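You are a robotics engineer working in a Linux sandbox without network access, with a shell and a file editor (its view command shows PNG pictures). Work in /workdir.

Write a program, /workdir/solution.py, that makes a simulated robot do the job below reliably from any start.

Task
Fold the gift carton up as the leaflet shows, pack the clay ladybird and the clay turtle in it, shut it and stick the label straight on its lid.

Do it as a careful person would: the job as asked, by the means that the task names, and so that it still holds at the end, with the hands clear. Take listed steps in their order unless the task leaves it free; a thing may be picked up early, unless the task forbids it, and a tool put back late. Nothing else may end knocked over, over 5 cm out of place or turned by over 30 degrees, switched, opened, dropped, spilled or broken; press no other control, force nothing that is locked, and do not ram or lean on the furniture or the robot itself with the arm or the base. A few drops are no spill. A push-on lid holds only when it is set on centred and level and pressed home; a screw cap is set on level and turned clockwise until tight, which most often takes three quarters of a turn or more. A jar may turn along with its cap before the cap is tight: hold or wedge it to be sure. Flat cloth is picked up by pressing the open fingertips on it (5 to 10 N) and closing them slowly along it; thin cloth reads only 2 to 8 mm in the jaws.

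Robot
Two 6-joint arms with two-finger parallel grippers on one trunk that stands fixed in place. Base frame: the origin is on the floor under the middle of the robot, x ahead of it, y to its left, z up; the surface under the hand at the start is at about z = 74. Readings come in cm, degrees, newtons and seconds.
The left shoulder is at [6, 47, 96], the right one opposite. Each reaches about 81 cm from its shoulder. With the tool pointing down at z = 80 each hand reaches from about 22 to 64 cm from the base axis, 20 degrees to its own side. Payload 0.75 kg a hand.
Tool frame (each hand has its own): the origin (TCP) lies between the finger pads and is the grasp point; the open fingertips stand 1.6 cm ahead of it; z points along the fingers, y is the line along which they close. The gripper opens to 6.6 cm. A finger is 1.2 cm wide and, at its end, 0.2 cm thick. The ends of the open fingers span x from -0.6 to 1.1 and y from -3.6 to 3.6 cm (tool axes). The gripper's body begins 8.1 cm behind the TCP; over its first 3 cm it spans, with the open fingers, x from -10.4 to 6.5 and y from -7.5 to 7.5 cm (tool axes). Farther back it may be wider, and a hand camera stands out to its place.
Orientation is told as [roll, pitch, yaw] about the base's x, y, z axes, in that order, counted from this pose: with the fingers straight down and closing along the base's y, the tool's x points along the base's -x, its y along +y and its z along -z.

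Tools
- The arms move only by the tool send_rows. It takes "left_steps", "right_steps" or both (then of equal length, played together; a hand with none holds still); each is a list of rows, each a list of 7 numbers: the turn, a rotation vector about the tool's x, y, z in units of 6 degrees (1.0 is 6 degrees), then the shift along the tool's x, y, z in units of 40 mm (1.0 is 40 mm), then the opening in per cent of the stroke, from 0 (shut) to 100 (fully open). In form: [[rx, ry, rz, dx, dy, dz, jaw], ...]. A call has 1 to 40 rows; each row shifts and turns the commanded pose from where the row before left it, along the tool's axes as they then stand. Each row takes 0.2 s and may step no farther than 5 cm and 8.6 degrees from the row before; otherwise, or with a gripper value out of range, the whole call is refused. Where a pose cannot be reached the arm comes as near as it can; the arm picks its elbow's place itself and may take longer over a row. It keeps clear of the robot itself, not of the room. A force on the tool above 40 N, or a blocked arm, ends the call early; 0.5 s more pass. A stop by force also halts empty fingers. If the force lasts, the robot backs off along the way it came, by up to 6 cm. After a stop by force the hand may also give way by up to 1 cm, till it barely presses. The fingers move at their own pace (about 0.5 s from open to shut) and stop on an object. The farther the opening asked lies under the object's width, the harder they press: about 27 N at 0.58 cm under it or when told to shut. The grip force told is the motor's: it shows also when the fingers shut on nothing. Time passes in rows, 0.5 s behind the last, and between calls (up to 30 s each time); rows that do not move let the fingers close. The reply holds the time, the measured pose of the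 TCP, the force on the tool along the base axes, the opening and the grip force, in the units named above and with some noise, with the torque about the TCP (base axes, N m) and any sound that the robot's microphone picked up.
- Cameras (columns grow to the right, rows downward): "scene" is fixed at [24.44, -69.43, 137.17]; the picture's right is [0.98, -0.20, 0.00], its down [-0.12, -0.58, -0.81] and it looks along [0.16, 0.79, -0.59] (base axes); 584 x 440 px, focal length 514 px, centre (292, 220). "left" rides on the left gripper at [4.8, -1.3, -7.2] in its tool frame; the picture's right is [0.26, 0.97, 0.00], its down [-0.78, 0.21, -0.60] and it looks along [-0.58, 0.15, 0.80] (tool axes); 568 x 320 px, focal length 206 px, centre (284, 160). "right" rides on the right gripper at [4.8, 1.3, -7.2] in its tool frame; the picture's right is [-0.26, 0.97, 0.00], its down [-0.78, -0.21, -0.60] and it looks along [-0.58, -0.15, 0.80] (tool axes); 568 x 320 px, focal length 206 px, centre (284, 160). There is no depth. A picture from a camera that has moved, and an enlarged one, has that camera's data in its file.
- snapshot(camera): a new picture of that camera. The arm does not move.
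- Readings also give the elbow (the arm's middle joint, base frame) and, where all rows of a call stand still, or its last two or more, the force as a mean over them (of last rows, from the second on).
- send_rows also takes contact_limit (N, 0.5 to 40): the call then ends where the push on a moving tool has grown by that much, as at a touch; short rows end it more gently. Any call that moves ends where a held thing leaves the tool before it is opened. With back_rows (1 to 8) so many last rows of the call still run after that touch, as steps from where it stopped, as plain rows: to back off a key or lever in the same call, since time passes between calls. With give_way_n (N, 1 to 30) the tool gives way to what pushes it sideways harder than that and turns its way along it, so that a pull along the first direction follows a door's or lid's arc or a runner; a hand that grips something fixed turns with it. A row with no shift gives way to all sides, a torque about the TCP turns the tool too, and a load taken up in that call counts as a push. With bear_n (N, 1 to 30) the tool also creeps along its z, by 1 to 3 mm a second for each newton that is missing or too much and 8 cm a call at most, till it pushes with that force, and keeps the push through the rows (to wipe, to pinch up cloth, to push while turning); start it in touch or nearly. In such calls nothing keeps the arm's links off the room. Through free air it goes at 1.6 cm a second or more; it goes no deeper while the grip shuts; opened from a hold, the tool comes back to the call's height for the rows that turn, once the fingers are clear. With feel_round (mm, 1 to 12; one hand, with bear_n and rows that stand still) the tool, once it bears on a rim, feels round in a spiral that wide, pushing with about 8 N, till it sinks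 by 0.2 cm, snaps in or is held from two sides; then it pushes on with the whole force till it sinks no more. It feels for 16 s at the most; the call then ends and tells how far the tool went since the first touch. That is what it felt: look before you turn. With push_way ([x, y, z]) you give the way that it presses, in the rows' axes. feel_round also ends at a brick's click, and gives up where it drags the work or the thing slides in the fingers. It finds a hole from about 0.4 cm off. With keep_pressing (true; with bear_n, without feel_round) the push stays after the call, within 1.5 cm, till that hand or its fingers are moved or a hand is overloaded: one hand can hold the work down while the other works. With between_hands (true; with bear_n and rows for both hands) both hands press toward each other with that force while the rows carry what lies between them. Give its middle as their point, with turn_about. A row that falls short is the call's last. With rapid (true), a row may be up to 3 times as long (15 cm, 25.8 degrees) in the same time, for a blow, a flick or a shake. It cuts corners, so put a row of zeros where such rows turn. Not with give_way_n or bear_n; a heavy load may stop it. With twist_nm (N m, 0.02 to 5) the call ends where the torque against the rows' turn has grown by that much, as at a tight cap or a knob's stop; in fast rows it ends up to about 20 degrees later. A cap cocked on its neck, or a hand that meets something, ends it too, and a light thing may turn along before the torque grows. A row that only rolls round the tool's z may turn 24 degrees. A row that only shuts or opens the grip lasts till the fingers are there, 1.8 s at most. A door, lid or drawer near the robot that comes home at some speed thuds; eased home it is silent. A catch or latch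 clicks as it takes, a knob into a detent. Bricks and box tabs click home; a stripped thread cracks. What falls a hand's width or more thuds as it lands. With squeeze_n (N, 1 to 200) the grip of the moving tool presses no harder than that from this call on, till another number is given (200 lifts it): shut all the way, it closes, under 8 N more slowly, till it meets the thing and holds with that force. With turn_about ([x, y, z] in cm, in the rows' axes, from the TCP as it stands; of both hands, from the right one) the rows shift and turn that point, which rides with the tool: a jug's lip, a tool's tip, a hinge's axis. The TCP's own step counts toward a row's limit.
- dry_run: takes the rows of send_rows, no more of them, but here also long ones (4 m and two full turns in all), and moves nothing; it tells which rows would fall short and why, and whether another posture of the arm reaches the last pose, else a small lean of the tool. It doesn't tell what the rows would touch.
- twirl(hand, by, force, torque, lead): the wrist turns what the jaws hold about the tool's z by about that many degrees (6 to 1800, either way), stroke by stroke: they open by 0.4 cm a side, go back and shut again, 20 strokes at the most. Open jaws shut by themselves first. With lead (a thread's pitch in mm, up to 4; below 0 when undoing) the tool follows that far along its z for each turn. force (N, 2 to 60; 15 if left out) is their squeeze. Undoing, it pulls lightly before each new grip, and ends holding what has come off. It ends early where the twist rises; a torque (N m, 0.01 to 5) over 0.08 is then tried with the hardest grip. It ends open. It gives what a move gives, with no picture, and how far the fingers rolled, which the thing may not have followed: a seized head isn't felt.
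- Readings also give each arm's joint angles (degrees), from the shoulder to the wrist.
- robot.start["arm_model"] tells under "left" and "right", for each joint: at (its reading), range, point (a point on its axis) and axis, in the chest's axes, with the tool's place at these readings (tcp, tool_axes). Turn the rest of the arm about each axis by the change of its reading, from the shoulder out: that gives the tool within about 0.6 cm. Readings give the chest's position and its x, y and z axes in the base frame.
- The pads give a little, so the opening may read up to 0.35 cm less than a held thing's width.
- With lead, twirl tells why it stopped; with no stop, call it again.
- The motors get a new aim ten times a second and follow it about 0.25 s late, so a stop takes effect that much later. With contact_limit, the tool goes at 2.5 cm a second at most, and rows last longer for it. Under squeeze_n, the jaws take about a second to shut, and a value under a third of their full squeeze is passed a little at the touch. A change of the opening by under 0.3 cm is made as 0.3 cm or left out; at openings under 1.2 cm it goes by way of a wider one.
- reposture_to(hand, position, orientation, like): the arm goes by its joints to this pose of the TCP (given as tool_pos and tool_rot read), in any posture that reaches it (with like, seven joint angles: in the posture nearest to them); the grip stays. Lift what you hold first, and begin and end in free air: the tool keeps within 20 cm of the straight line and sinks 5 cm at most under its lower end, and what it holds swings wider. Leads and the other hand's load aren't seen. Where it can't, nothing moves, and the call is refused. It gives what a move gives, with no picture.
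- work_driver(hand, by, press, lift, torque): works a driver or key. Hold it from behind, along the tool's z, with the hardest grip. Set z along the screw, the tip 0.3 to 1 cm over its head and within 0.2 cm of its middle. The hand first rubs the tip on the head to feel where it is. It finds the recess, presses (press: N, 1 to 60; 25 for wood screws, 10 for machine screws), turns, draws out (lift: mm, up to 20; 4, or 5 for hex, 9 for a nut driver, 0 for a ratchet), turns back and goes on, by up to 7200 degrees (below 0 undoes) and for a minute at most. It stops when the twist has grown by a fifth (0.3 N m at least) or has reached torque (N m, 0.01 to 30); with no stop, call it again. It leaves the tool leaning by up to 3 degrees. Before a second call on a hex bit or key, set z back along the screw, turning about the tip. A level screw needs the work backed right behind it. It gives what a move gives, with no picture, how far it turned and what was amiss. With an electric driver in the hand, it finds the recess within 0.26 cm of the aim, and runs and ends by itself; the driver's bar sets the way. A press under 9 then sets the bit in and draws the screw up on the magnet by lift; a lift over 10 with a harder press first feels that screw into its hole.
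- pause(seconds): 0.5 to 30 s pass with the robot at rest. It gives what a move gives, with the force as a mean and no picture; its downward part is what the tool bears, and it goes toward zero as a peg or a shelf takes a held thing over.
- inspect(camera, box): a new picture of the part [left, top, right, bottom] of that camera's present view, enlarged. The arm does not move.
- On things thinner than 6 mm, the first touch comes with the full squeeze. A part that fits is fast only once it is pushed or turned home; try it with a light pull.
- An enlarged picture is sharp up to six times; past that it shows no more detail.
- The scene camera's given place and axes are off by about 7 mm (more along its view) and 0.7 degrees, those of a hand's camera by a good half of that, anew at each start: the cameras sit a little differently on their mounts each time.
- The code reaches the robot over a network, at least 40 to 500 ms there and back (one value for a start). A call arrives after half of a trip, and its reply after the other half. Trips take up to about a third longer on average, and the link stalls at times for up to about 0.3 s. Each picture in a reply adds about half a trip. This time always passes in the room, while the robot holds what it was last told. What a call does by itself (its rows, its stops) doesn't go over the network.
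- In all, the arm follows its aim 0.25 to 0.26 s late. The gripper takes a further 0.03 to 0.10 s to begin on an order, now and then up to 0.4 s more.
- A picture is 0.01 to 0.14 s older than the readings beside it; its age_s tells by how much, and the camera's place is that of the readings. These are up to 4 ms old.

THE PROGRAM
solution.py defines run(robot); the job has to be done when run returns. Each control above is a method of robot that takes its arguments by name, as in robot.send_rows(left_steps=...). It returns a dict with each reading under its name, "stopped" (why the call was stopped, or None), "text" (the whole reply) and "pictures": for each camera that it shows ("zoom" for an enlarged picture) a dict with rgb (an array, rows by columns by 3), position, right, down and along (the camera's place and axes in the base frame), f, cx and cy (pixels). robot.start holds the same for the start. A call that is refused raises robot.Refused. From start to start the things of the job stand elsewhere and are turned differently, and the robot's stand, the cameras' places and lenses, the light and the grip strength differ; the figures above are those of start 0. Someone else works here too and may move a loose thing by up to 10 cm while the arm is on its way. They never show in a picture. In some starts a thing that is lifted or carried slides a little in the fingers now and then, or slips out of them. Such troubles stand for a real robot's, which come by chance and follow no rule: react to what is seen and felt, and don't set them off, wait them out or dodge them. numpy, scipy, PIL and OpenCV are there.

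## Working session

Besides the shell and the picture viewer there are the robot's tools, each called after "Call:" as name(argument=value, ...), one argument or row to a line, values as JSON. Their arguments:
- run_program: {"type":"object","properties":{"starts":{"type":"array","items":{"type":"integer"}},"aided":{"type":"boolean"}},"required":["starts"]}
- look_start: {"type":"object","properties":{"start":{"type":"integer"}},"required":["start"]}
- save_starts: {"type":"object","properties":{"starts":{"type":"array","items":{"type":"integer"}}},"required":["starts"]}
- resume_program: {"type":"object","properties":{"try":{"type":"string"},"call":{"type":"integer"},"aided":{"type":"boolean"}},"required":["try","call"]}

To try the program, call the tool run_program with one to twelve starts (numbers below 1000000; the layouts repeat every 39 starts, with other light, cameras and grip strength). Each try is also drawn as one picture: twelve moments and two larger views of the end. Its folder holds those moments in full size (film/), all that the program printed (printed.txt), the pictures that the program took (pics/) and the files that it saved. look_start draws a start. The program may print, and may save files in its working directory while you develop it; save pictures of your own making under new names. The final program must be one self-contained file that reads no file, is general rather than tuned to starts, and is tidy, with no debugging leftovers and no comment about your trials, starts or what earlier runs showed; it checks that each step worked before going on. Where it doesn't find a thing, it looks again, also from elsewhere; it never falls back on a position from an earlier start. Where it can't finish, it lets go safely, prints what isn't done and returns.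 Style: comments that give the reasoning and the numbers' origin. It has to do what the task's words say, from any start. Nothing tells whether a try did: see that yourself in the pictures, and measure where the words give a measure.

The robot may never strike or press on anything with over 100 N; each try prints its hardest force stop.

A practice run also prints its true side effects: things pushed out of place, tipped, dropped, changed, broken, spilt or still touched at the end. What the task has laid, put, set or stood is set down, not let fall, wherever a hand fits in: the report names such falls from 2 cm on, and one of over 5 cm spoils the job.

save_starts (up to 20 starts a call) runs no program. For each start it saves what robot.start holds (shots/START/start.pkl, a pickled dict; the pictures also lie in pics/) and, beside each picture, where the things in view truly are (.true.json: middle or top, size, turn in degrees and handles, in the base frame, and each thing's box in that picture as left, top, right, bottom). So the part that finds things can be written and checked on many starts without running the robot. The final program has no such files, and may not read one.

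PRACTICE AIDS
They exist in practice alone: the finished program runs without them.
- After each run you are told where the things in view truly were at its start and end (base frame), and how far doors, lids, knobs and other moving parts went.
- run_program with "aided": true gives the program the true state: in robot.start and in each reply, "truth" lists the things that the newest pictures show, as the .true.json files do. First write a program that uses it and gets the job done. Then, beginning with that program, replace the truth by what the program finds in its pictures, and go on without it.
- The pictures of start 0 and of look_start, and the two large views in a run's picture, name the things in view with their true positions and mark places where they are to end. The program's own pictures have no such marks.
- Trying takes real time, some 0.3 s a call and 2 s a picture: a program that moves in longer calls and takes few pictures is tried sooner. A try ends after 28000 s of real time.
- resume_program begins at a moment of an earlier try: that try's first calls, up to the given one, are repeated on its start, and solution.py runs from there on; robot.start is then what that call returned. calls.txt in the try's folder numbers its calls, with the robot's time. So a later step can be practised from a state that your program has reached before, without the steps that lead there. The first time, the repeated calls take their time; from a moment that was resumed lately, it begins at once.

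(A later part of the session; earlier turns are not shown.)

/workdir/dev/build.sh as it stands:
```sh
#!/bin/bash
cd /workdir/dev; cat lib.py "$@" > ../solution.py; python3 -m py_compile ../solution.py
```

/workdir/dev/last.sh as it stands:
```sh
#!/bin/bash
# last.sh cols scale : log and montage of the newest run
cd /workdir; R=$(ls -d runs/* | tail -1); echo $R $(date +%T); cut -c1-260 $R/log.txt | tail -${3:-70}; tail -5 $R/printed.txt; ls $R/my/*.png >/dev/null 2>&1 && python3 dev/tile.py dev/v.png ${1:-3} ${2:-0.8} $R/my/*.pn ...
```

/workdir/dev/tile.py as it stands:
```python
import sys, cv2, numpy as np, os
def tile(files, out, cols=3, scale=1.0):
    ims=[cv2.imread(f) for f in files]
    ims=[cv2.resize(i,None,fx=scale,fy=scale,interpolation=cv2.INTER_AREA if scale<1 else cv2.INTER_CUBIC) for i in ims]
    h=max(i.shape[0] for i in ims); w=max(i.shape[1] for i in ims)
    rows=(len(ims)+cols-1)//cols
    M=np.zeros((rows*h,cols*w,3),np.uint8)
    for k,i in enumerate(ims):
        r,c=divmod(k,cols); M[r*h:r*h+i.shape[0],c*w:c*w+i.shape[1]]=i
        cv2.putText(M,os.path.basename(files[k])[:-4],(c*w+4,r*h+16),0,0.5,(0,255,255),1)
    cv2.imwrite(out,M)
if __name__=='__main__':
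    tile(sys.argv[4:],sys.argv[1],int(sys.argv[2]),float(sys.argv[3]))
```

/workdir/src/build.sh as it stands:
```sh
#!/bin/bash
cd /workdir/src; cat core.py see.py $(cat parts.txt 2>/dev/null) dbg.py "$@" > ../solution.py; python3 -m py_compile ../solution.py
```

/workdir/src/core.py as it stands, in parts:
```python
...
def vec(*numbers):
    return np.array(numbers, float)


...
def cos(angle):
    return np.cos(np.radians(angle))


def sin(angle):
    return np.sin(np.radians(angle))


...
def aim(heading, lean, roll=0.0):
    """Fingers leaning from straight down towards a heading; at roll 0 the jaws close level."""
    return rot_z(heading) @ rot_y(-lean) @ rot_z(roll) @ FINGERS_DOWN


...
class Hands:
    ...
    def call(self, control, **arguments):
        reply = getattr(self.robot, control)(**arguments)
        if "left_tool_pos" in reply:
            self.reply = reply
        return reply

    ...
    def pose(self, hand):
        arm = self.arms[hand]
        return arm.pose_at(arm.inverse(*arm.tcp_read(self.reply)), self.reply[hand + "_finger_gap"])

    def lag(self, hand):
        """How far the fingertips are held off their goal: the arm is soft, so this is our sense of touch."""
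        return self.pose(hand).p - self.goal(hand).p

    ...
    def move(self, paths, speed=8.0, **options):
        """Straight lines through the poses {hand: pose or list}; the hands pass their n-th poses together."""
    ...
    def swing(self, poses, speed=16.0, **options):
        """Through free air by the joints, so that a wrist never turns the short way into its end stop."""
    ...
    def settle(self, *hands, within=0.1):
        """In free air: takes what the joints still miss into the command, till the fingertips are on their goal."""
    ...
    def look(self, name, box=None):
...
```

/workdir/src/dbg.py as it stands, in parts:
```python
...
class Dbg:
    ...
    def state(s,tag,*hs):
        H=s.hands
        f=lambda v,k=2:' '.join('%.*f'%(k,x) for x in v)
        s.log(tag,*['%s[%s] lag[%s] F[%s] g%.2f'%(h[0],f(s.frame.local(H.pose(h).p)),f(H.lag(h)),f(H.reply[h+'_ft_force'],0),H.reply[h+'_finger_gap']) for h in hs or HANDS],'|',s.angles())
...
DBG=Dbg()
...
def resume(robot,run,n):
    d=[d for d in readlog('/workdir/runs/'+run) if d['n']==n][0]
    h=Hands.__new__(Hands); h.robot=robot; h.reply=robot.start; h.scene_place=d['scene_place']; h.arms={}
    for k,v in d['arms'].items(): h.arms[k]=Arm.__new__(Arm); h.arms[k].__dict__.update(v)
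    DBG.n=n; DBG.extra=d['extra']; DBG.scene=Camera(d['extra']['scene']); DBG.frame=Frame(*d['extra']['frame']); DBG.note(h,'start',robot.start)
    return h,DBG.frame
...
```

```bash
/workdir/dev/last.sh 2
```

```text
runs/011_start3 08:38:10
29 down l[7.36 13.50 -0.02] lag[0.06 0.20 0.03] F[-8 5 11] g0.00 r[2.00 -3.11 0.38] lag[-0.00 -0.11 0.03] F[-2 -3 4] g0.00 |  C-0.0,0.1,0.1 y0 t0
30 press r[1.93 -3.17 0.18] lag[-0.07 -0.17 -0.17] F[-2 -2 15] g0.00 |  C-0.0,0.1,0.1 y0 t0
33 touch l[7.31 12.42 -0.01] lag[0.01 -0.03 0.04] F[-4 13 7] g0.00 |  C-0.0,-0.0,0.1 y-1 t0
34 a10 l[5.81 10.64 1.13] lag[-1.50 -1.73 0.21] F[6 -5 -8] g0.00 |  C-0.0,-0.0,0.1 y-1 t0
35 a20 l[5.90 10.79 1.68] lag[-1.42 -1.38 0.01] F[1 -1 -8] g0.00 |  C-0.0,-0.0,0.1 y-1 t0
36 a30 l[6.17 10.70 2.23] lag[-1.14 -1.14 -0.14] F[-0 -1 -7] g0.00 |  C-0.0,-0.0,0.1 y-1 t0
37 a40 l[6.19 10.51 2.74] lag[-1.11 -0.89 -0.27] F[1 0 -6] g0.00 |  C-0.0,-0.0,0.1 y-1 t0
38 off l[7.10 12.30 3.49] lag[-0.20 -0.04 -0.05] F[8 -6 -6] g0.00 |  C-0.0,-0.0,0.1 y-1 t0
40 60 l[7.28 9.80 2.49] lag[-0.02 0.08 -0.13] F[0 -0 -7] g0.00 |  C-0.0,-0.0,0.1 y-1 t0
41 to60 l[7.26 9.82 2.50] lag[-0.04 0.10 -0.13] F[-1 -1 -7] g0.00 |  C-0.0,-0.0,0.1 y-1 t0
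42 back l[7.35 10.89 0.68] lag[0.05 -0.11 0.25] F[2 -1 3] g0.00 |  C-0.0,-0.0,0.1 y-1 t0
43 to90 l[7.29 8.31 3.27] lag[-0.01 0.06 0.12] F[-7 5 4] g0.00 |  C-0.0,-0.0,0.1 y-1 t0
44 back l[7.38 10.46 1.98] lag[0.08 -0.00 0.09] F[3 -2 3] g0.00 |  C-0.0,-0.0,0.1 y-1 t0
45 to110 l[7.34 7.19 3.26] lag[0.04 -0.02 0.20] F[-6 6 4] g0.00 |  C-0.0,-0.0,0.1 y-1 t0
46 back l[7.31 9.62 2.68] lag[0.01 -0.10 0.06] F[8 -6 -8] g0.00 |  C-0.0,-0.0,0.1 y-1 t0
47 to130 l[7.45 6.22 2.96] lag[0.15 -0.04 0.35] F[-6 5 4] g0.00 |  C-0.0,-0.0,0.1 y-1 t0
48 back l[7.30 8.75 2.94] lag[-0.00 -0.02 -0.12] F[9 -6 -7] g0.00 |  C-0.0,-0.0,0.1 y-1 t0
49 to150 l[7.38 5.58 2.18] lag[0.08 0.05 0.32] F[-6 5 5] g0.00 |  C-0.0,-0.0,0.1 y-1 t0
50 back l[7.28 7.69 2.95] lag[-0.02 -0.04 -0.20] F[9 -6 -7] g0.00 |  C-0.0,-0.0,0.1 y-1 t0
51 wait l[7.30 7.77 3.12] lag[-0.00 0.04 -0.03] F[6 -4 -5] g0.00 |  C-0.0,-0.0,0.1 y-1 t0
```

```bash
cd /workdir/src; cat > x2.py <<'E'
def lower(F,p,R,gap,push=(0,0,0)):
    y=R[:,1]*np.sign(R[2,1]); return F.pose(vec(*p)+y*(gap/2+.1),R,gap,push)
def run(robot):
    H,F=resume(robot,'008_start3',24)
    Rr=aim(60,25,90); X=7.3
    H.swing({'left':lower(F,(X,13.3,2),aim(-90,45,90),3),'right':F.pose((4,-3,2.3),Rr)}); H.settle('left','right')
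    H.move({'right':[F.pose((4,-3,.35),Rr),F.pose((4,-3,.25),Rr,0,(0,0,-14))]},speed=3)
    H.look('left')
    for lean,gap,P in ((45,3,3),(45,3,6),(55,3,6),(55,3,10),(30,3,6)):
        Rl=aim(-90,lean,90)
        def arc(a,r,push=0,out=0): return lower(F,(X,8+r*cos(a)+out*sin(a),.15+r*sin(a)-out*cos(a)),Rl,gap,(0,-push*cos(a),-push*sin(a)))
        H.move({'left':[lower(F,(X,13.3,1),Rl,gap),lower(F,(X,13.3,0),Rl,gap,(0,0,-2))]},speed=3)
        H.move({'left':[lower(F,(X,12.5,0),Rl,gap,(0,-2,-2)),lower(F,(X,12.45,0),Rl,gap,(0,-P,-2))]},speed=2); DBG.state('touch %d %d'%(lean,P),'left')
        for a in (0,3,6,10,20):
            H.move({'left':arc(a,4.45,P,.1)},speed=2); DBG.state('a%d'%a,'left')
            if H.lag('left')[1]<-.6: break
        if DBG.truth['left back ear']['now']>10: break
    else: return
    for a in (30,40):
        H.move({'left':arc(a,4.45,P,.1)},speed=2); DBG.state('a%d'%a,'left')
    H.move({'left':arc(38,5.5)},speed=2); DBG.state('off','left')
    gap=0
    H.move({'left':[arc(20,5.5),arc(3,5.5)]},speed=4)
    H.move({'left':[arc(5,3),arc(30,3,0,.25),arc(60,3,0,.25)]},speed=3); DBG.state('60','left')
    for a in (60,90,110,130,150):
        H.move({'left':[arc(b,3,0,.25) for b in (a-40,a-20,a)]},speed=3); DBG.state('to%d'%a,'left')
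        H.move({'left':[arc(b,3,0,.25) for b in (a-25,a-50)]},speed=3); DBG.state('back','left')
    H.call('pause',seconds=10); DBG.state('wait','left')
    H.look('left'); H.look('right')
E
./build.sh x2.py
```

```text
(no output)
```

Call:
resume_program(
  try="runs/008_start3",
  call=24,
  aided=true,
)

```text
start 3: the program ran to its end; ended at 140 s after 44 calls; force stops 0; side effects: gift is still touched; gift left back ear is still touched; picture: runs/012_start3/film.png
truly, at the start (base frame, cm): gift carton middle [33.5, 0.1, 74.7], turned -90.0 degrees; clay ladybird middle [50.1, 21.9, 75.5], turned -81.0 degrees; gift carton inside top [33.9, 0.1, 74.9], turned -90.0 degrees; clay turtle middle [49.0, 34.8, 75.5], turned -90.0 degrees; label middle [43.9, -32.0, 82.1], turned -90.0 degrees; gift carton right outer wall middle [33.4, -11.2, 74.7], turned to 0.0 degrees (shut 90.0, open 0.0); gift carton right wall top middle [33.4, -14.5, 74.7], turned to -0.0 degrees (shut 90.0, open 0.0); gift carton right inner wall middle [33.4, -17.7, 74.7], turned to -0.0 degrees (shut 90.0, open 0.0); gift carton right front ear middle [25.7, -10.0, 74.7], turned to -0.0 degrees (shut 90.0, open 0.0); gift carton right back ear middle [41.1, -10.1, 74.7], turned to 0.0 degrees (shut 90.0, open 0.0); gift carton front wall middle [25.7, 0.1, 74.7], turned to 0.0 degrees (shut 90.0, open 0.0); gift carton back wall middle [41.4, 0.0, 74.7], turned to -0.0 degrees (shut 90.0, open 0.0); blue craft board middle [41.0, 0.0, 74.3], turned -90.0 degrees; gift carton left inner wall middle [33.6, 17.8, 74.7], turned to -0.0 degrees (shut 90.0, open 0.0); gift carton right lid wing middle [49.0, -9.3, 74.7], turned to 0.0 degrees (shut 90.0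, open 0.0); gift carton left wall top middle [33.5, 14.6, 74.7], turned to -0.0 degrees (shut 90.0, open 0.0)
truly, at the end (base frame, cm): gift carton middle [33.6, -0.2, 74.7], turned -92.0 degrees; clay ladybird middle [50.1, 21.9, 75.5], turned -81.0 degrees; gift carton inside top [34.0, -0.2, 74.9], turned -92.0 degrees; clay turtle middle [49.0, 34.8, 75.5], turned -90.0 degrees; label middle [43.9, -32.0, 82.1], turned -90.0 degrees; gift carton left back ear middle [41.6, 7.6, 76.9], turned to 87.6 degrees (shut 90.0, open 0.0); gift carton back wall middle [41.5, -0.5, 74.7], turned to -0.0 degrees (shut 90.0, open 0.0); blue craft board middle [41.0, 0.0, 74.3], turned -90.0 degrees; gift carton right back ear middle [40.9, -10.6, 74.7], turned to 0.0 degrees (shut 90.0, open 0.0); gift carton right outer wall middle [33.2, -11.5, 74.8], turned to 0.1 degrees (shut 90.0, open 0.0); gift carton left lid wing middle [49.5, 8.6, 74.8], turned to 0.0 degrees (shut 90.0, open 0.0); gift carton left outer wall middle [34.0, 11.1, 74.7], turned to 0.0 degrees (shut 90.0, open 0.0); gift carton left wall top middle [34.1, 14.4, 74.8], turned to -0.0 degrees (shut 90.0, open 0.0); gift carton right wall top middle [33.1, -14.8, 74.8], turned to -0.0 degrees (shut 90.0, open 0.0); gift carton front wall middle [25.8, 0.1, 74.7], turned to 0.0 degrees (shut 90.0, open 0.0); gift carton left inner wall middle [34.2, 17.6, 74.8], turned to -0.0 degrees (shut 90.0, open 0.0)
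truly, parts that move: gift carton right outer wall turns from 90 (shut) to 0 (open) degrees: 0 at the start, 0 to 0.1 on the way, 0.1 at the end; gift carton right wall top turns from 90 (shut) to 0 (open) degrees: -0 at the start, -0 to -0 on the way, -0 at the end; gift carton right inner wall turns from 90 (shut) to 0 (open) degrees: -0 at the start, -0 to -0 on the way, -0 at the end; gift carton right front ear turns from 90 (shut) to 0 (open) degrees: -0 at the start, -0 to -0 on the way, 0 at the end; gift carton right back ear turns from 90 (shut) to 0 (open) degrees: 0 at the start, 0 to 0 on the way, 0 at the end; gift carton front wall turns from 90 (shut) to 0 (open) degrees: 0 at the start, 0 to 0 on the way, 0 at the end; gift carton back wall turns from 90 (shut) to 0 (open) degrees: -0 at the start, -0 to 0.8 on the way, -0 at the end; gift carton left inner wall turns from 90 (shut) to 0 (open) degrees: -0 at the start, -0 to -0 on the way, -0 at the end
```

```bash
/workdir/dev/last.sh 2
```

```text
runs/012_start3 08:43:23
32 touch 45 3 l[7.31 11.34 1.15] lag[0.01 0.02 0.01] F[-7 10 6] g2.96 |  C-0.0,-0.0,0.1 y0 t0
33 a0 l[7.39 11.27 1.16] lag[0.08 -0.05 -0.02] F[2 5 -2] g3.00 |  C-0.0,-0.0,0.1 y0 t0
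34 a3 l[7.38 11.27 1.24] lag[0.08 -0.05 -0.17] F[8 1 -7] g3.00 | lbe=2 C-0.0,-0.0,0.1 y0 t0
35 a6 l[7.34 11.29 1.51] lag[0.04 -0.02 -0.13] F[9 0 -9] g2.96 | lbe=5 C-0.0,-0.0,0.1 y0 t0
36 a10 l[6.23 10.10 1.95] lag[-1.08 -1.16 -0.00] F[6 -4 -8] g2.89 |  C-0.0,-0.0,0.1 y0 t0
38 touch 45 6 l[7.17 11.16 1.16] lag[-0.14 -0.16 0.03] F[-7 15 6] g3.03 |  C-0.0,-0.1,0.1 y-1 t0
39 a0 l[7.23 11.03 1.35] lag[-0.08 -0.28 0.17] F[-3 12 0] g3.07 | lbe=1 C-0.0,-0.1,0.1 y-1 t0
40 a3 l[7.24 11.03 1.38] lag[-0.07 -0.29 -0.04] F[6 7 -7] g3.07 | lbe=2 C-0.0,-0.1,0.1 y-1 t0
41 a6 l[7.22 11.01 1.68] lag[-0.08 -0.29 0.04] F[7 5 -9] g3.00 | lbe=5 C-0.0,-0.1,0.1 y-1 t0
42 a10 l[7.23 10.99 1.88] lag[-0.07 -0.28 -0.07] F[10 5 -7] g3.00 | lbe=8 C-0.0,-0.2,0.1 y-1 t0
43 a20 l[5.07 8.95 2.65] lag[-2.24 -2.12 -0.06] F[0 -3 -8] g2.89 |  C-0.0,-0.2,0.1 y-1 t0
45 touch 55 6 l[6.84 11.23 1.35] lag[-0.46 -0.30 0.04] F[-4 13 6] g3.03 |  C-0.0,-0.2,0.1 y-1 t0
46 a0 l[6.93 11.16 1.46] lag[-0.38 -0.37 0.10] F[-5 13 0] g3.03 | lbe=2 C-0.0,-0.2,0.1 y-1 t0
47 a3 l[6.95 11.16 1.49] lag[-0.36 -0.37 -0.11] F[5 7 -8] g3.03 | lbe=2 C-0.0,-0.2,0.1 y-1 t0
48 a6 l[6.95 11.16 1.71] lag[-0.36 -0.36 -0.11] F[4 7 -8] g3.00 | lbe=4 C-0.0,-0.2,0.1 y-1 t0
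49 a10 l[6.93 11.10 2.04] lag[-0.37 -0.38 -0.10] F[7 5 -8] g3.00 | lbe=8 C-0.0,-0.2,0.1 y-1 t0
50 a20 l[6.94 10.95 2.72] lag[-0.37 -0.35 -0.16] F[6 6 -7] g2.96 | lbe=17 C-0.0,-0.2,0.1 y-1 t0
51 a30 l[6.88 10.75 3.30] lag[-0.43 -0.24 -0.30] F[3 5 -6] g2.92 | bw=1 lbe=25 C-0.0,-0.2,0.1 y-1 t0
52 a40 l[6.84 10.42 3.80] lag[-0.46 -0.13 -0.44] F[2 4 -5] g2.92 | bw=1 lbe=32 C-0.0,-0.2,0.1 y-1 t0
53 off l[7.25 11.34 4.68] lag[-0.05 -0.07 -0.17] F[8 -4 -8] g2.89 | lbe=10 C-0.0,-0.2,0.1 y-1 t0
55 60 l[8.43 11.12 2.72] lag[1.15 1.46 0.01] F[-5 12 0] g0.00 | lbe=35 C0.1,-0.2,0.1 y-2 t0
56 to60 l[8.47 11.01 2.85] lag[1.18 1.34 0.15] F[-2 10 -2] g0.00 | lbe=37 C0.1,-0.2,0.1 y-2 t0
57 back l[8.49 11.89 0.89] lag[1.20 0.94 0.39] F[-7 9 10] g0.00 | lbe=9 C0.1,-0.2,0.1 y-2 t0
58 to90 l[8.41 8.35 4.50] lag[1.11 0.15 1.27] F[-3 6 11] g0.00 | lbe=77 C0.1,-0.2,0.1 y-2 t0
59 back l[8.50 11.23 2.48] lag[1.20 0.81 0.51] F[2 5 6] g0.00 | lbe=31 C0.1,-0.2,0.1 y-2 t0
60 to110 l[8.36 6.93 4.60] lag[1.06 -0.23 1.46] F[-2 4 12] g0.00 | lbe=96 C0.1,-0.2,0.1 y-2 t0
61 back l[8.39 10.15 3.65] lag[1.10 0.48 0.94] F[-1 6 12] g0.00 | lbe=51 C0.1,-0.2,0.1 y-2 t0
62 to130 l[8.09 5.58 4.24] lag[0.78 -0.63 1.55] F[-2 -0 11] g0.00 | lbe=113 C0.1,-0.2,0.1 y-2 t0
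63 back l[8.16 8.67 4.43] lag[0.86 -0.05 1.28] F[5 -2 3] g0.00 | lbe=72 C0.1,-0.2,0.1 y-2 t0
64 to150 l[8.05 4.53 3.64] lag[0.74 -0.95 1.69] F[-0 -2 11] g0.00 | lbe=128 C0.1,-0.2,0.1 y-2 t0
65 back l[8.10 7.30 4.60] lag[0.80 -0.38 1.37] F[7 -4 3] g0.00 | lbe=90 C0.1,-0.2,0.1 y-2 t0
66 wait l[8.09 7.48 4.62] lag[0.78 -0.20 1.39] F[5 -2 4] g0.00 | lbe=88 C0.1,-0.2,0.1 y-2 t0
```

```bash
cd /workdir && ls -la . src dev && cat src/build.sh && cat src/core.py
```

```text
.:
total 72
drwxr-xr-x  9 agent agent  4096 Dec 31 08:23 .
drwxr-xr-x 22 root  root   4096 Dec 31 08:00 ..
drwxr-xr-x  2 agent agent  4096 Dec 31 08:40 __pycache__
drwxr-xr-x  2 agent agent  4096 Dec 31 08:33 dev
drwxr-xr-x  2 agent agent  4096 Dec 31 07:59 pics
drwxr-xr-x 13 agent agent  4096 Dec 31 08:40 runs
drwxr-xr-x 42 agent agent  4096 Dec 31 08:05 shots
-rw-r--r--  1 agent agent 31408 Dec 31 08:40 solution.py
drwxr-xr-x  2 agent agent  4096 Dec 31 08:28 src
drwxr-xr-x  3 agent agent  4096 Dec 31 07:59 start0

dev:
total 26124
drwxr-xr-x 2 agent agent     4096 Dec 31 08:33 .
drwxr-xr-x 9 agent agent     4096 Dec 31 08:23 ..
-rw-r--r-- 1 agent agent      803 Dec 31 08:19 a1.py
-rw-r--r-- 1 agent agent     1938 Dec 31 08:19 a2.py
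-rw-r--r-- 1 agent agent      742 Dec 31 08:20 a3.py
-rw-r--r-- 1 agent agent      801 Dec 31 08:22 a4.py
-rw-r--r-- 1 agent agent     1073 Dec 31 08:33 a5.py
-rwxr-xr-x 1 agent agent      100 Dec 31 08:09 build.sh
-rw-r--r-- 1 agent agent      733 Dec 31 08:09 e1.py
-rw-r--r-- 1 agent agent     1062 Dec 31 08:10 e2.py
-rw-r--r-- 1 agent agent      918 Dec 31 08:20 e3.py
-rw-r--r-- 1 agent agent      363 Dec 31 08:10 env.py
-rw-r--r-- 1 agent agent 12255003 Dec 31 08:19 fit1.pkl
-rw-r--r-- 1 agent agent     1609 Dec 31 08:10 kin.py
-rwxr-xr-x 1 agent agent      291 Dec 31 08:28 last.sh
-rw-r--r-- 1 agent agent     4132 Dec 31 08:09 lib.py
-rw-r--r-- 1 agent agent  3544173 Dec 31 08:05 m0.png
-rw-r--r-- 1 agent agent  3418661 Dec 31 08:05 m1.png
-rw-r--r-- 1 agent agent  3555491 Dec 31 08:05 m2.png
-rw-r--r-- 1 agent agent  3436893 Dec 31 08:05 m3.png
-rw-r--r-- 1 agent agent      684 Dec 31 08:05 mont.py
-rw-r--r-- 1 agent agent     1284 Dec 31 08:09 rect.py
-rw-r--r-- 1 agent agent      688 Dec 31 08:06 tile.py
-rw-r--r-- 1 agent agent   444898 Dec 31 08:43 v.png
-rw-r--r-- 1 agent agent     3412 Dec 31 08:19 vis.py

src:
total 60
drwxr-xr-x 2 agent agent  4096 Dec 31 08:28 .
drwxr-xr-x 9 agent agent  4096 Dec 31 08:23 ..
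-rwxr-xr-x 1 agent agent   144 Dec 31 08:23 build.sh
-rw-r--r-- 1 agent agent 13077 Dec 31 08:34 core.py
-rw-r--r-- 1 agent agent  3812 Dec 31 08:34 dbg.py
-rw-r--r-- 1 agent agent   272 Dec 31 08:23 env.py
-rw-r--r-- 1 agent agent 12738 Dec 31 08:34 see.py
-rw-r--r-- 1 agent agent   253 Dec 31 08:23 x1.py
-rw-r--r-- 1 agent agent  1781 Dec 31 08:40 x2.py
#!/bin/bash
cd /workdir/src; cat core.py see.py $(cat parts.txt 2>/dev/null) dbg.py "$@" > ../solution.py; python3 -m py_compile ../solution.py
import cv2
import numpy as np
from scipy import ndimage
from scipy.optimize import least_squares
from scipy.spatial.transform import Rotation

# Lengths are in cm and angles in degrees throughout.
HANDS = ("left", "right")
SIDE = {"left": 1.0, "right": -1.0}
OTHER = {"left": "right", "right": "left"}


class Failed(Exception):
    """A step did not work and there is no safe way to go on with it."""


def vec(*numbers):
    return np.array(numbers, float)


def unit(v):
    return v / np.linalg.norm(v)


def cos(angle):
    return np.cos(np.radians(angle))


def sin(angle):
    return np.sin(np.radians(angle))


def atan2(y, x):
    return np.degrees(np.arctan2(y, x))


def acos(value):
    return np.degrees(np.arccos(np.clip(value, -1, 1)))


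def rot_x(a):
    return np.array([[1, 0, 0], [0, cos(a), -sin(a)], [0, sin(a), cos(a)]])


def rot_y(a):
    return np.array([[cos(a), 0, sin(a)], [0, 1, 0], [-sin(a), 0, cos(a)]])


def rot_z(a):
    return np.array([[cos(a), -sin(a), 0], [sin(a), cos(a), 0], [0, 0, 1]])


def rot_vec(v):
    return Rotation.from_rotvec(v, degrees=True).as_matrix()


def turn_of(R):
    return Rotation.from_matrix(R).as_rotvec(degrees=True)


UP = vec(0, 0, 1)

# ---------------------------------------------------------------------------------------------
# The arms
# ---------------------------------------------------------------------------------------------

FINGERS_DOWN = np.diag([-1.0, 1.0, -1.0])
# Link lengths as robot.start["arm_model"] gives them.
UPPER_ARM = vec(5.955, 0, 30.0)
FOREARM = 30.0
WRIST_TO_TCP = 19.97
# The middle of the fingers' 1 cm wide end in the tool frame. All poses below are poses of this point.
TIP = vec(0.3, 0, 1.6)
STROKE = 6.6
ROW_TIME = 0.2
# How far each joint stays behind its command through friction, measured on moves in free air.
DEAD_BAND = vec(0.15, 0.57, 0.33, 0.28, 0.19, 0.10)
# The joints' stiffness in N m per radian. The waist and the rolling joints are by far the softest, so a plain
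# command into a thing makes the fingers skid sideways; a push is therefore worked out joint by joint.
STIFFNESS = vec(43, 265, 227, 10, 37, 10)


def aim(heading, lean, roll=0.0):
    """Fingers leaning from straight down towards a heading; at roll 0 the jaws close level."""
    return rot_z(heading) @ rot_y(-lean) @ rot_z(roll) @ FINGERS_DOWN


class Pose:
    """Where the fingertips are, how the tool is turned, how far the jaws are open, and the push (N) they give."""

    def __init__(self, p, R, gap=0.0, push=(0, 0, 0)):
        self.p, self.R, self.gap, self.push = np.array(p, float), R, gap, np.array(push, float)

    def shifted(self, by):
        return Pose(self.p + by, self.R, self.gap)

    def opened(self, gap):
        return Pose(self.p, self.R, gap)

    def towards(self, other, part):
        return Pose(self.p + part * (other.p - self.p), self.R @ rot_vec(part * turn_of(self.R.T @ other.R)),
                    self.gap + part * (other.gap - self.gap), self.push + part * (other.push - self.push))


class Arm:
    """One arm: its kinematics, the errors of its readings, and the command that it was last given."""

    def __init__(self, name, start):
        self.name = name
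        self.shoulder = vec(*start["chest position"]) + vec(*start["arm_model"][name]["point"][1])
        p, R = self.tcp_read(start)
        camera = Camera(start["pictures"][name])
        self.mount = R.T @ (camera.p - p), R.T @ camera.R
        # Joint zeros (6), shift and turn of the camera's mount (6), shift and turn of the shoulder (6).
        self.errors = np.zeros(18)
        self.command = p, R
        self.joints = self.inverse(p, R)
        self.gap = STROKE
        self.push = np.zeros(3)
        self.sense = np.zeros(6)
        self.bias = np.zeros(6)

    def tcp_read(self, reply):
        turn = Rotation.from_euler("xyz", reply[self.name + "_tool_rot"], degrees=True).as_matrix()
        return vec(*reply[self.name + "_tool_pos"]), turn @ FINGERS_DOWN

    def forward(self, q):
        upper = rot_z(q[0]) @ rot_y(q[1])
        fore = upper @ rot_y(q[2])
        R = fore @ rot_z(q[3]) @ rot_y(q[4]) @ rot_z(q[5])
        return self.shoulder + upper @ UPPER_ARM + FOREARM * fore[:, 2] + WRIST_TO_TCP * R[:, 2], R

    def wind_up(self, q, push):
        """How far each joint must be commanded past its place for the fingertips to give this push."""
        upper = rot_z(q[0]) @ rot_y(q[1])
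        fore = upper @ rot_y(q[2])
        elbow = self.shoulder + upper @ UPPER_ARM
        wrist = elbow + FOREARM * fore[:, 2]
        p, R = self.forward(q)
        axes = np.array([UP, upper[:, 1], upper[:, 1], fore[:, 2], (fore @ rot_z(q[3]))[:, 1], R[:, 2]])
        levers = (p + R @ TIP - np.array([self.shoulder, self.shoulder, elbow, wrist, wrist, wrist])) / 100
        return np.degrees(np.cross(axes, levers) @ push / STIFFNESS)

    def inverse(self, p, R):
        """The elbow-up posture in which the arms start."""
        wrist = p - WRIST_TO_TCP * R[:, 2] - self.shoulder
        far, upper, crank = np.linalg.norm(wrist), np.linalg.norm(UPPER_ARM), atan2(UPPER_ARM[0], UPPER_ARM[2])
        waist = atan2(wrist[1], wrist[0])
        shoulder = acos(wrist[2] / far) - acos((upper ** 2 + far ** 2 - FOREARM ** 2) / (2 * upper * far)) - crank
        elbow = acos((far ** 2 - upper ** 2 - FOREARM ** 2) / (2 * upper * FOREARM)) + crank
        M = (rot_z(waist) @ rot_y(shoulder + elbow)).T @ R
        return vec(waist, shoulder, elbow, atan2(M[1, 2], M[0, 2]), acos(M[2, 2]), atan2(M[2, 1], -M[2, 0]))

    def tcp_true(self, q, errors=None):
        e = self.errors if errors is None else errors
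        p, R = self.forward(q + e[:6])
        tilt = rot_vec(e[15:])
        return self.shoulder + tilt @ (p - self.shoulder) + e[12:15], tilt @ R

    def pose_at(self, q, gap, push=(0, 0, 0)):
        p, R = self.tcp_true(q)
        return Pose(p + R @ TIP, R, gap, push)

    def joints_for(self, pose):
        """The joint readings at which the fingertips truly have this pose."""
        tilt = rot_vec(self.errors[15:])
        p = self.shoulder + tilt.T @ (pose.p - pose.R @ TIP - self.errors[12:15] - self.shoulder)
        return self.inverse(p, tilt.T @ pose.R) - self.errors[:6]

    def joints_of_picture(self, camera):
        R = camera.R @ self.mount[1].T
        return self.inverse(camera.p - R @ self.mount[0], R)

    def camera_at(self, q, errors=None):
        e = self.errors if errors is None else errors
        p, R = self.tcp_true(q, e)
        return p + R @ (self.mount[0] + e[6:9]), R @ rot_vec(e[9:12]) @ self.mount[1]

    def heading_to(self, p):
        return atan2(p[1] - self.shoulder[1], p[0] - self.shoulder[0])

    def reaches(self, pose):
        """The joints' ranges, less a margin, and clear of the stretched elbow and the straight wrist."""
        q = self.joints_for(pose)
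        return q[1] < 68 and 25 < q[2] < 172 and abs(q[3]) < 160 and 8 < q[4] < 123 and abs(q[5]) < 172

    @property
    def goal(self):
        return self.pose_at(self.joints, self.gap, self.push)

    def rows_for(self, way):
        """Rows for a list of (joints, gap, push). Each joint is led by its dead band in the sense that it moves."""
        rows = []
        for q, gap, push in way:
            self.sense = np.clip(self.sense + (q - self.joints) / 0.08, -1, 1)
            p, R = self.forward(q + DEAD_BAND * self.sense + self.bias + self.wind_up(q, push))
            last_p, last_R = self.command
            rows.append([*(turn_of(last_R.T @ R) / 6), *(last_R.T @ (p - last_p) / 4),
                         np.clip(100 * gap / STROKE, 0, 100)])
            self.command, self.joints, self.gap, self.push = (p, R), q, gap, push
        return [[float(number) for number in row] for row in rows]

    def start_afresh(self, reply):
        """After a stop the robot takes the measured pose as its command, and so must we."""
        self.command = self.tcp_read(reply)
        self.joints = self.inverse(*self.command) - self.bias
        self.sense, self.push = np.zeros(6), np.zeros(3)


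class Hands:
    """Moves both arms in true coordinates and takes pictures whose camera places are corrected."""

    def __init__(self, robot):
        self.robot = robot
        self.reply = robot.start
        self.arms = {name: Arm(name, robot.start) for name in HANDS}
        self.scene_place = None

    def call(self, control, **arguments):
        reply = getattr(self.robot, control)(**arguments)
        if "left_tool_pos" in reply:
            self.reply = reply
        return reply

    def goal(self, hand):
        return self.arms[hand].goal

    def pose(self, hand):
        arm = self.arms[hand]
        return arm.pose_at(arm.inverse(*arm.tcp_read(self.reply)), self.reply[hand + "_finger_gap"])

    def lag(self, hand):
        """How far the fingertips are held off their goal: the arm is soft, so this is our sense of touch."""
        return self.pose(hand).p - self.goal(hand).p

    def play(self, ways, hold=0, **options):
        """Plays lists of (joints, gap, push), row by row. False if the robot cut the move short."""
        ways = {hand: way + way[-1:] * hold for hand, way in ways.items()}
        for first in range(0, len(next(iter(ways.values()))), 40):
            rows = {hand + "_steps": self.arms[hand].rows_for(way[first:first + 40]) for hand, way in ways.items()}
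            reply = self.call("send_rows", **rows, **options)
            if reply["stopped"] or "out of reach" in reply["text"]:
                for hand in ways:
                    self.arms[hand].start_afresh(reply)
                return False
        return True

    def move(self, paths, speed=8.0, **options):
        """Straight lines through the poses {hand: pose or list}; the hands pass their n-th poses together."""
        paths = {hand: path if isinstance(path, list) else [path] for hand, path in paths.items()}
        here = {hand: self.goal(hand) for hand in paths}
        ways = {hand: [] for hand in paths}
        for index in range(max(len(path) for path in paths.values())):
            there = {hand: path[min(index, len(path) - 1)] for hand, path in paths.items()}
            count = max(max(np.linalg.norm(there[hand].p - here[hand].p) / (speed * ROW_TIME),
                            np.linalg.norm(turn_of(here[hand].R.T @ there[hand].R)) / 6.0,
                            abs(there[hand].gap - here[hand].gap) / (2 * speed * ROW_TIME), 1) for hand in paths)
            count = int(np.ceil(count - 0.05))
            for hand in paths:
                between = [here[hand].towards(there[hand], (k + 1) / count) for k in range(count)]
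                ways[hand] += [(self.arms[hand].joints_for(pose), pose.gap, pose.push) for pose in between]
            here = there
        return self.play(ways, **options)

    def swing(self, poses, speed=16.0, **options):
        """Through free air by the joints, so that a wrist never turns the short way into its end stop."""
        ends = {hand: self.arms[hand].joints_for(pose) for hand, pose in poses.items()}
        count = 1.0
        for hand, end in ends.items():
            arm = self.arms[hand]
            marks = [arm.forward(arm.joints + part * (end - arm.joints)) for part in np.linspace(0, 1, 13)]
            for (p, R), (next_p, next_R) in zip(marks, marks[1:]):
                count = max(count, 12 * np.linalg.norm(next_p - p) / (speed * ROW_TIME),
                            12 * np.linalg.norm(turn_of(R.T @ next_R)) / 6.2)
        parts = np.linspace(0, 1, int(np.ceil(count)) + 1)[1:]
        ways = {}
        for hand, pose in poses.items():
            q, gap = self.arms[hand].joints, self.arms[hand].gap
            ways[hand] = [(q + part * (ends[hand] - q), gap + part * (pose.gap - gap), np.zeros(3)) for part in parts]
        return self.play(ways, **options)

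    def settle(self, *hands, within=0.1):
        """In free air: takes what the joints still miss into the command, till the fingertips are on their goal."""
        for _ in range(3):
            off = [hand for hand in hands if np.linalg.norm(self.lag(hand)) > within]
            if not off:
                return
            for hand in off:
                arm = self.arms[hand]
                miss = arm.joints - arm.inverse(*arm.tcp_read(self.reply))
                arm.bias = np.clip(arm.bias + 0.8 * miss, -2, 2)
                arm.sense = np.where(abs(miss) > 0.1, np.sign(miss), arm.sense)
            self.move({hand: self.goal(hand) for hand in off})

    def look(self, name, box=None):
        if box is None:
            camera = Camera(self.call("snapshot", camera=name)["pictures"][name])
        else:
            camera = Camera(self.call("inspect", camera=name, box=[int(b) for b in box])["pictures"]["zoom"])
        if name in self.arms:
            camera.joints = self.arms[name].joints_of_picture(camera)
            camera.p, camera.R = self.arms[name].camera_at(camera.joints)
        elif self.scene_place is not None:
            camera.p, camera.R = self.scene_place
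        return camera
```

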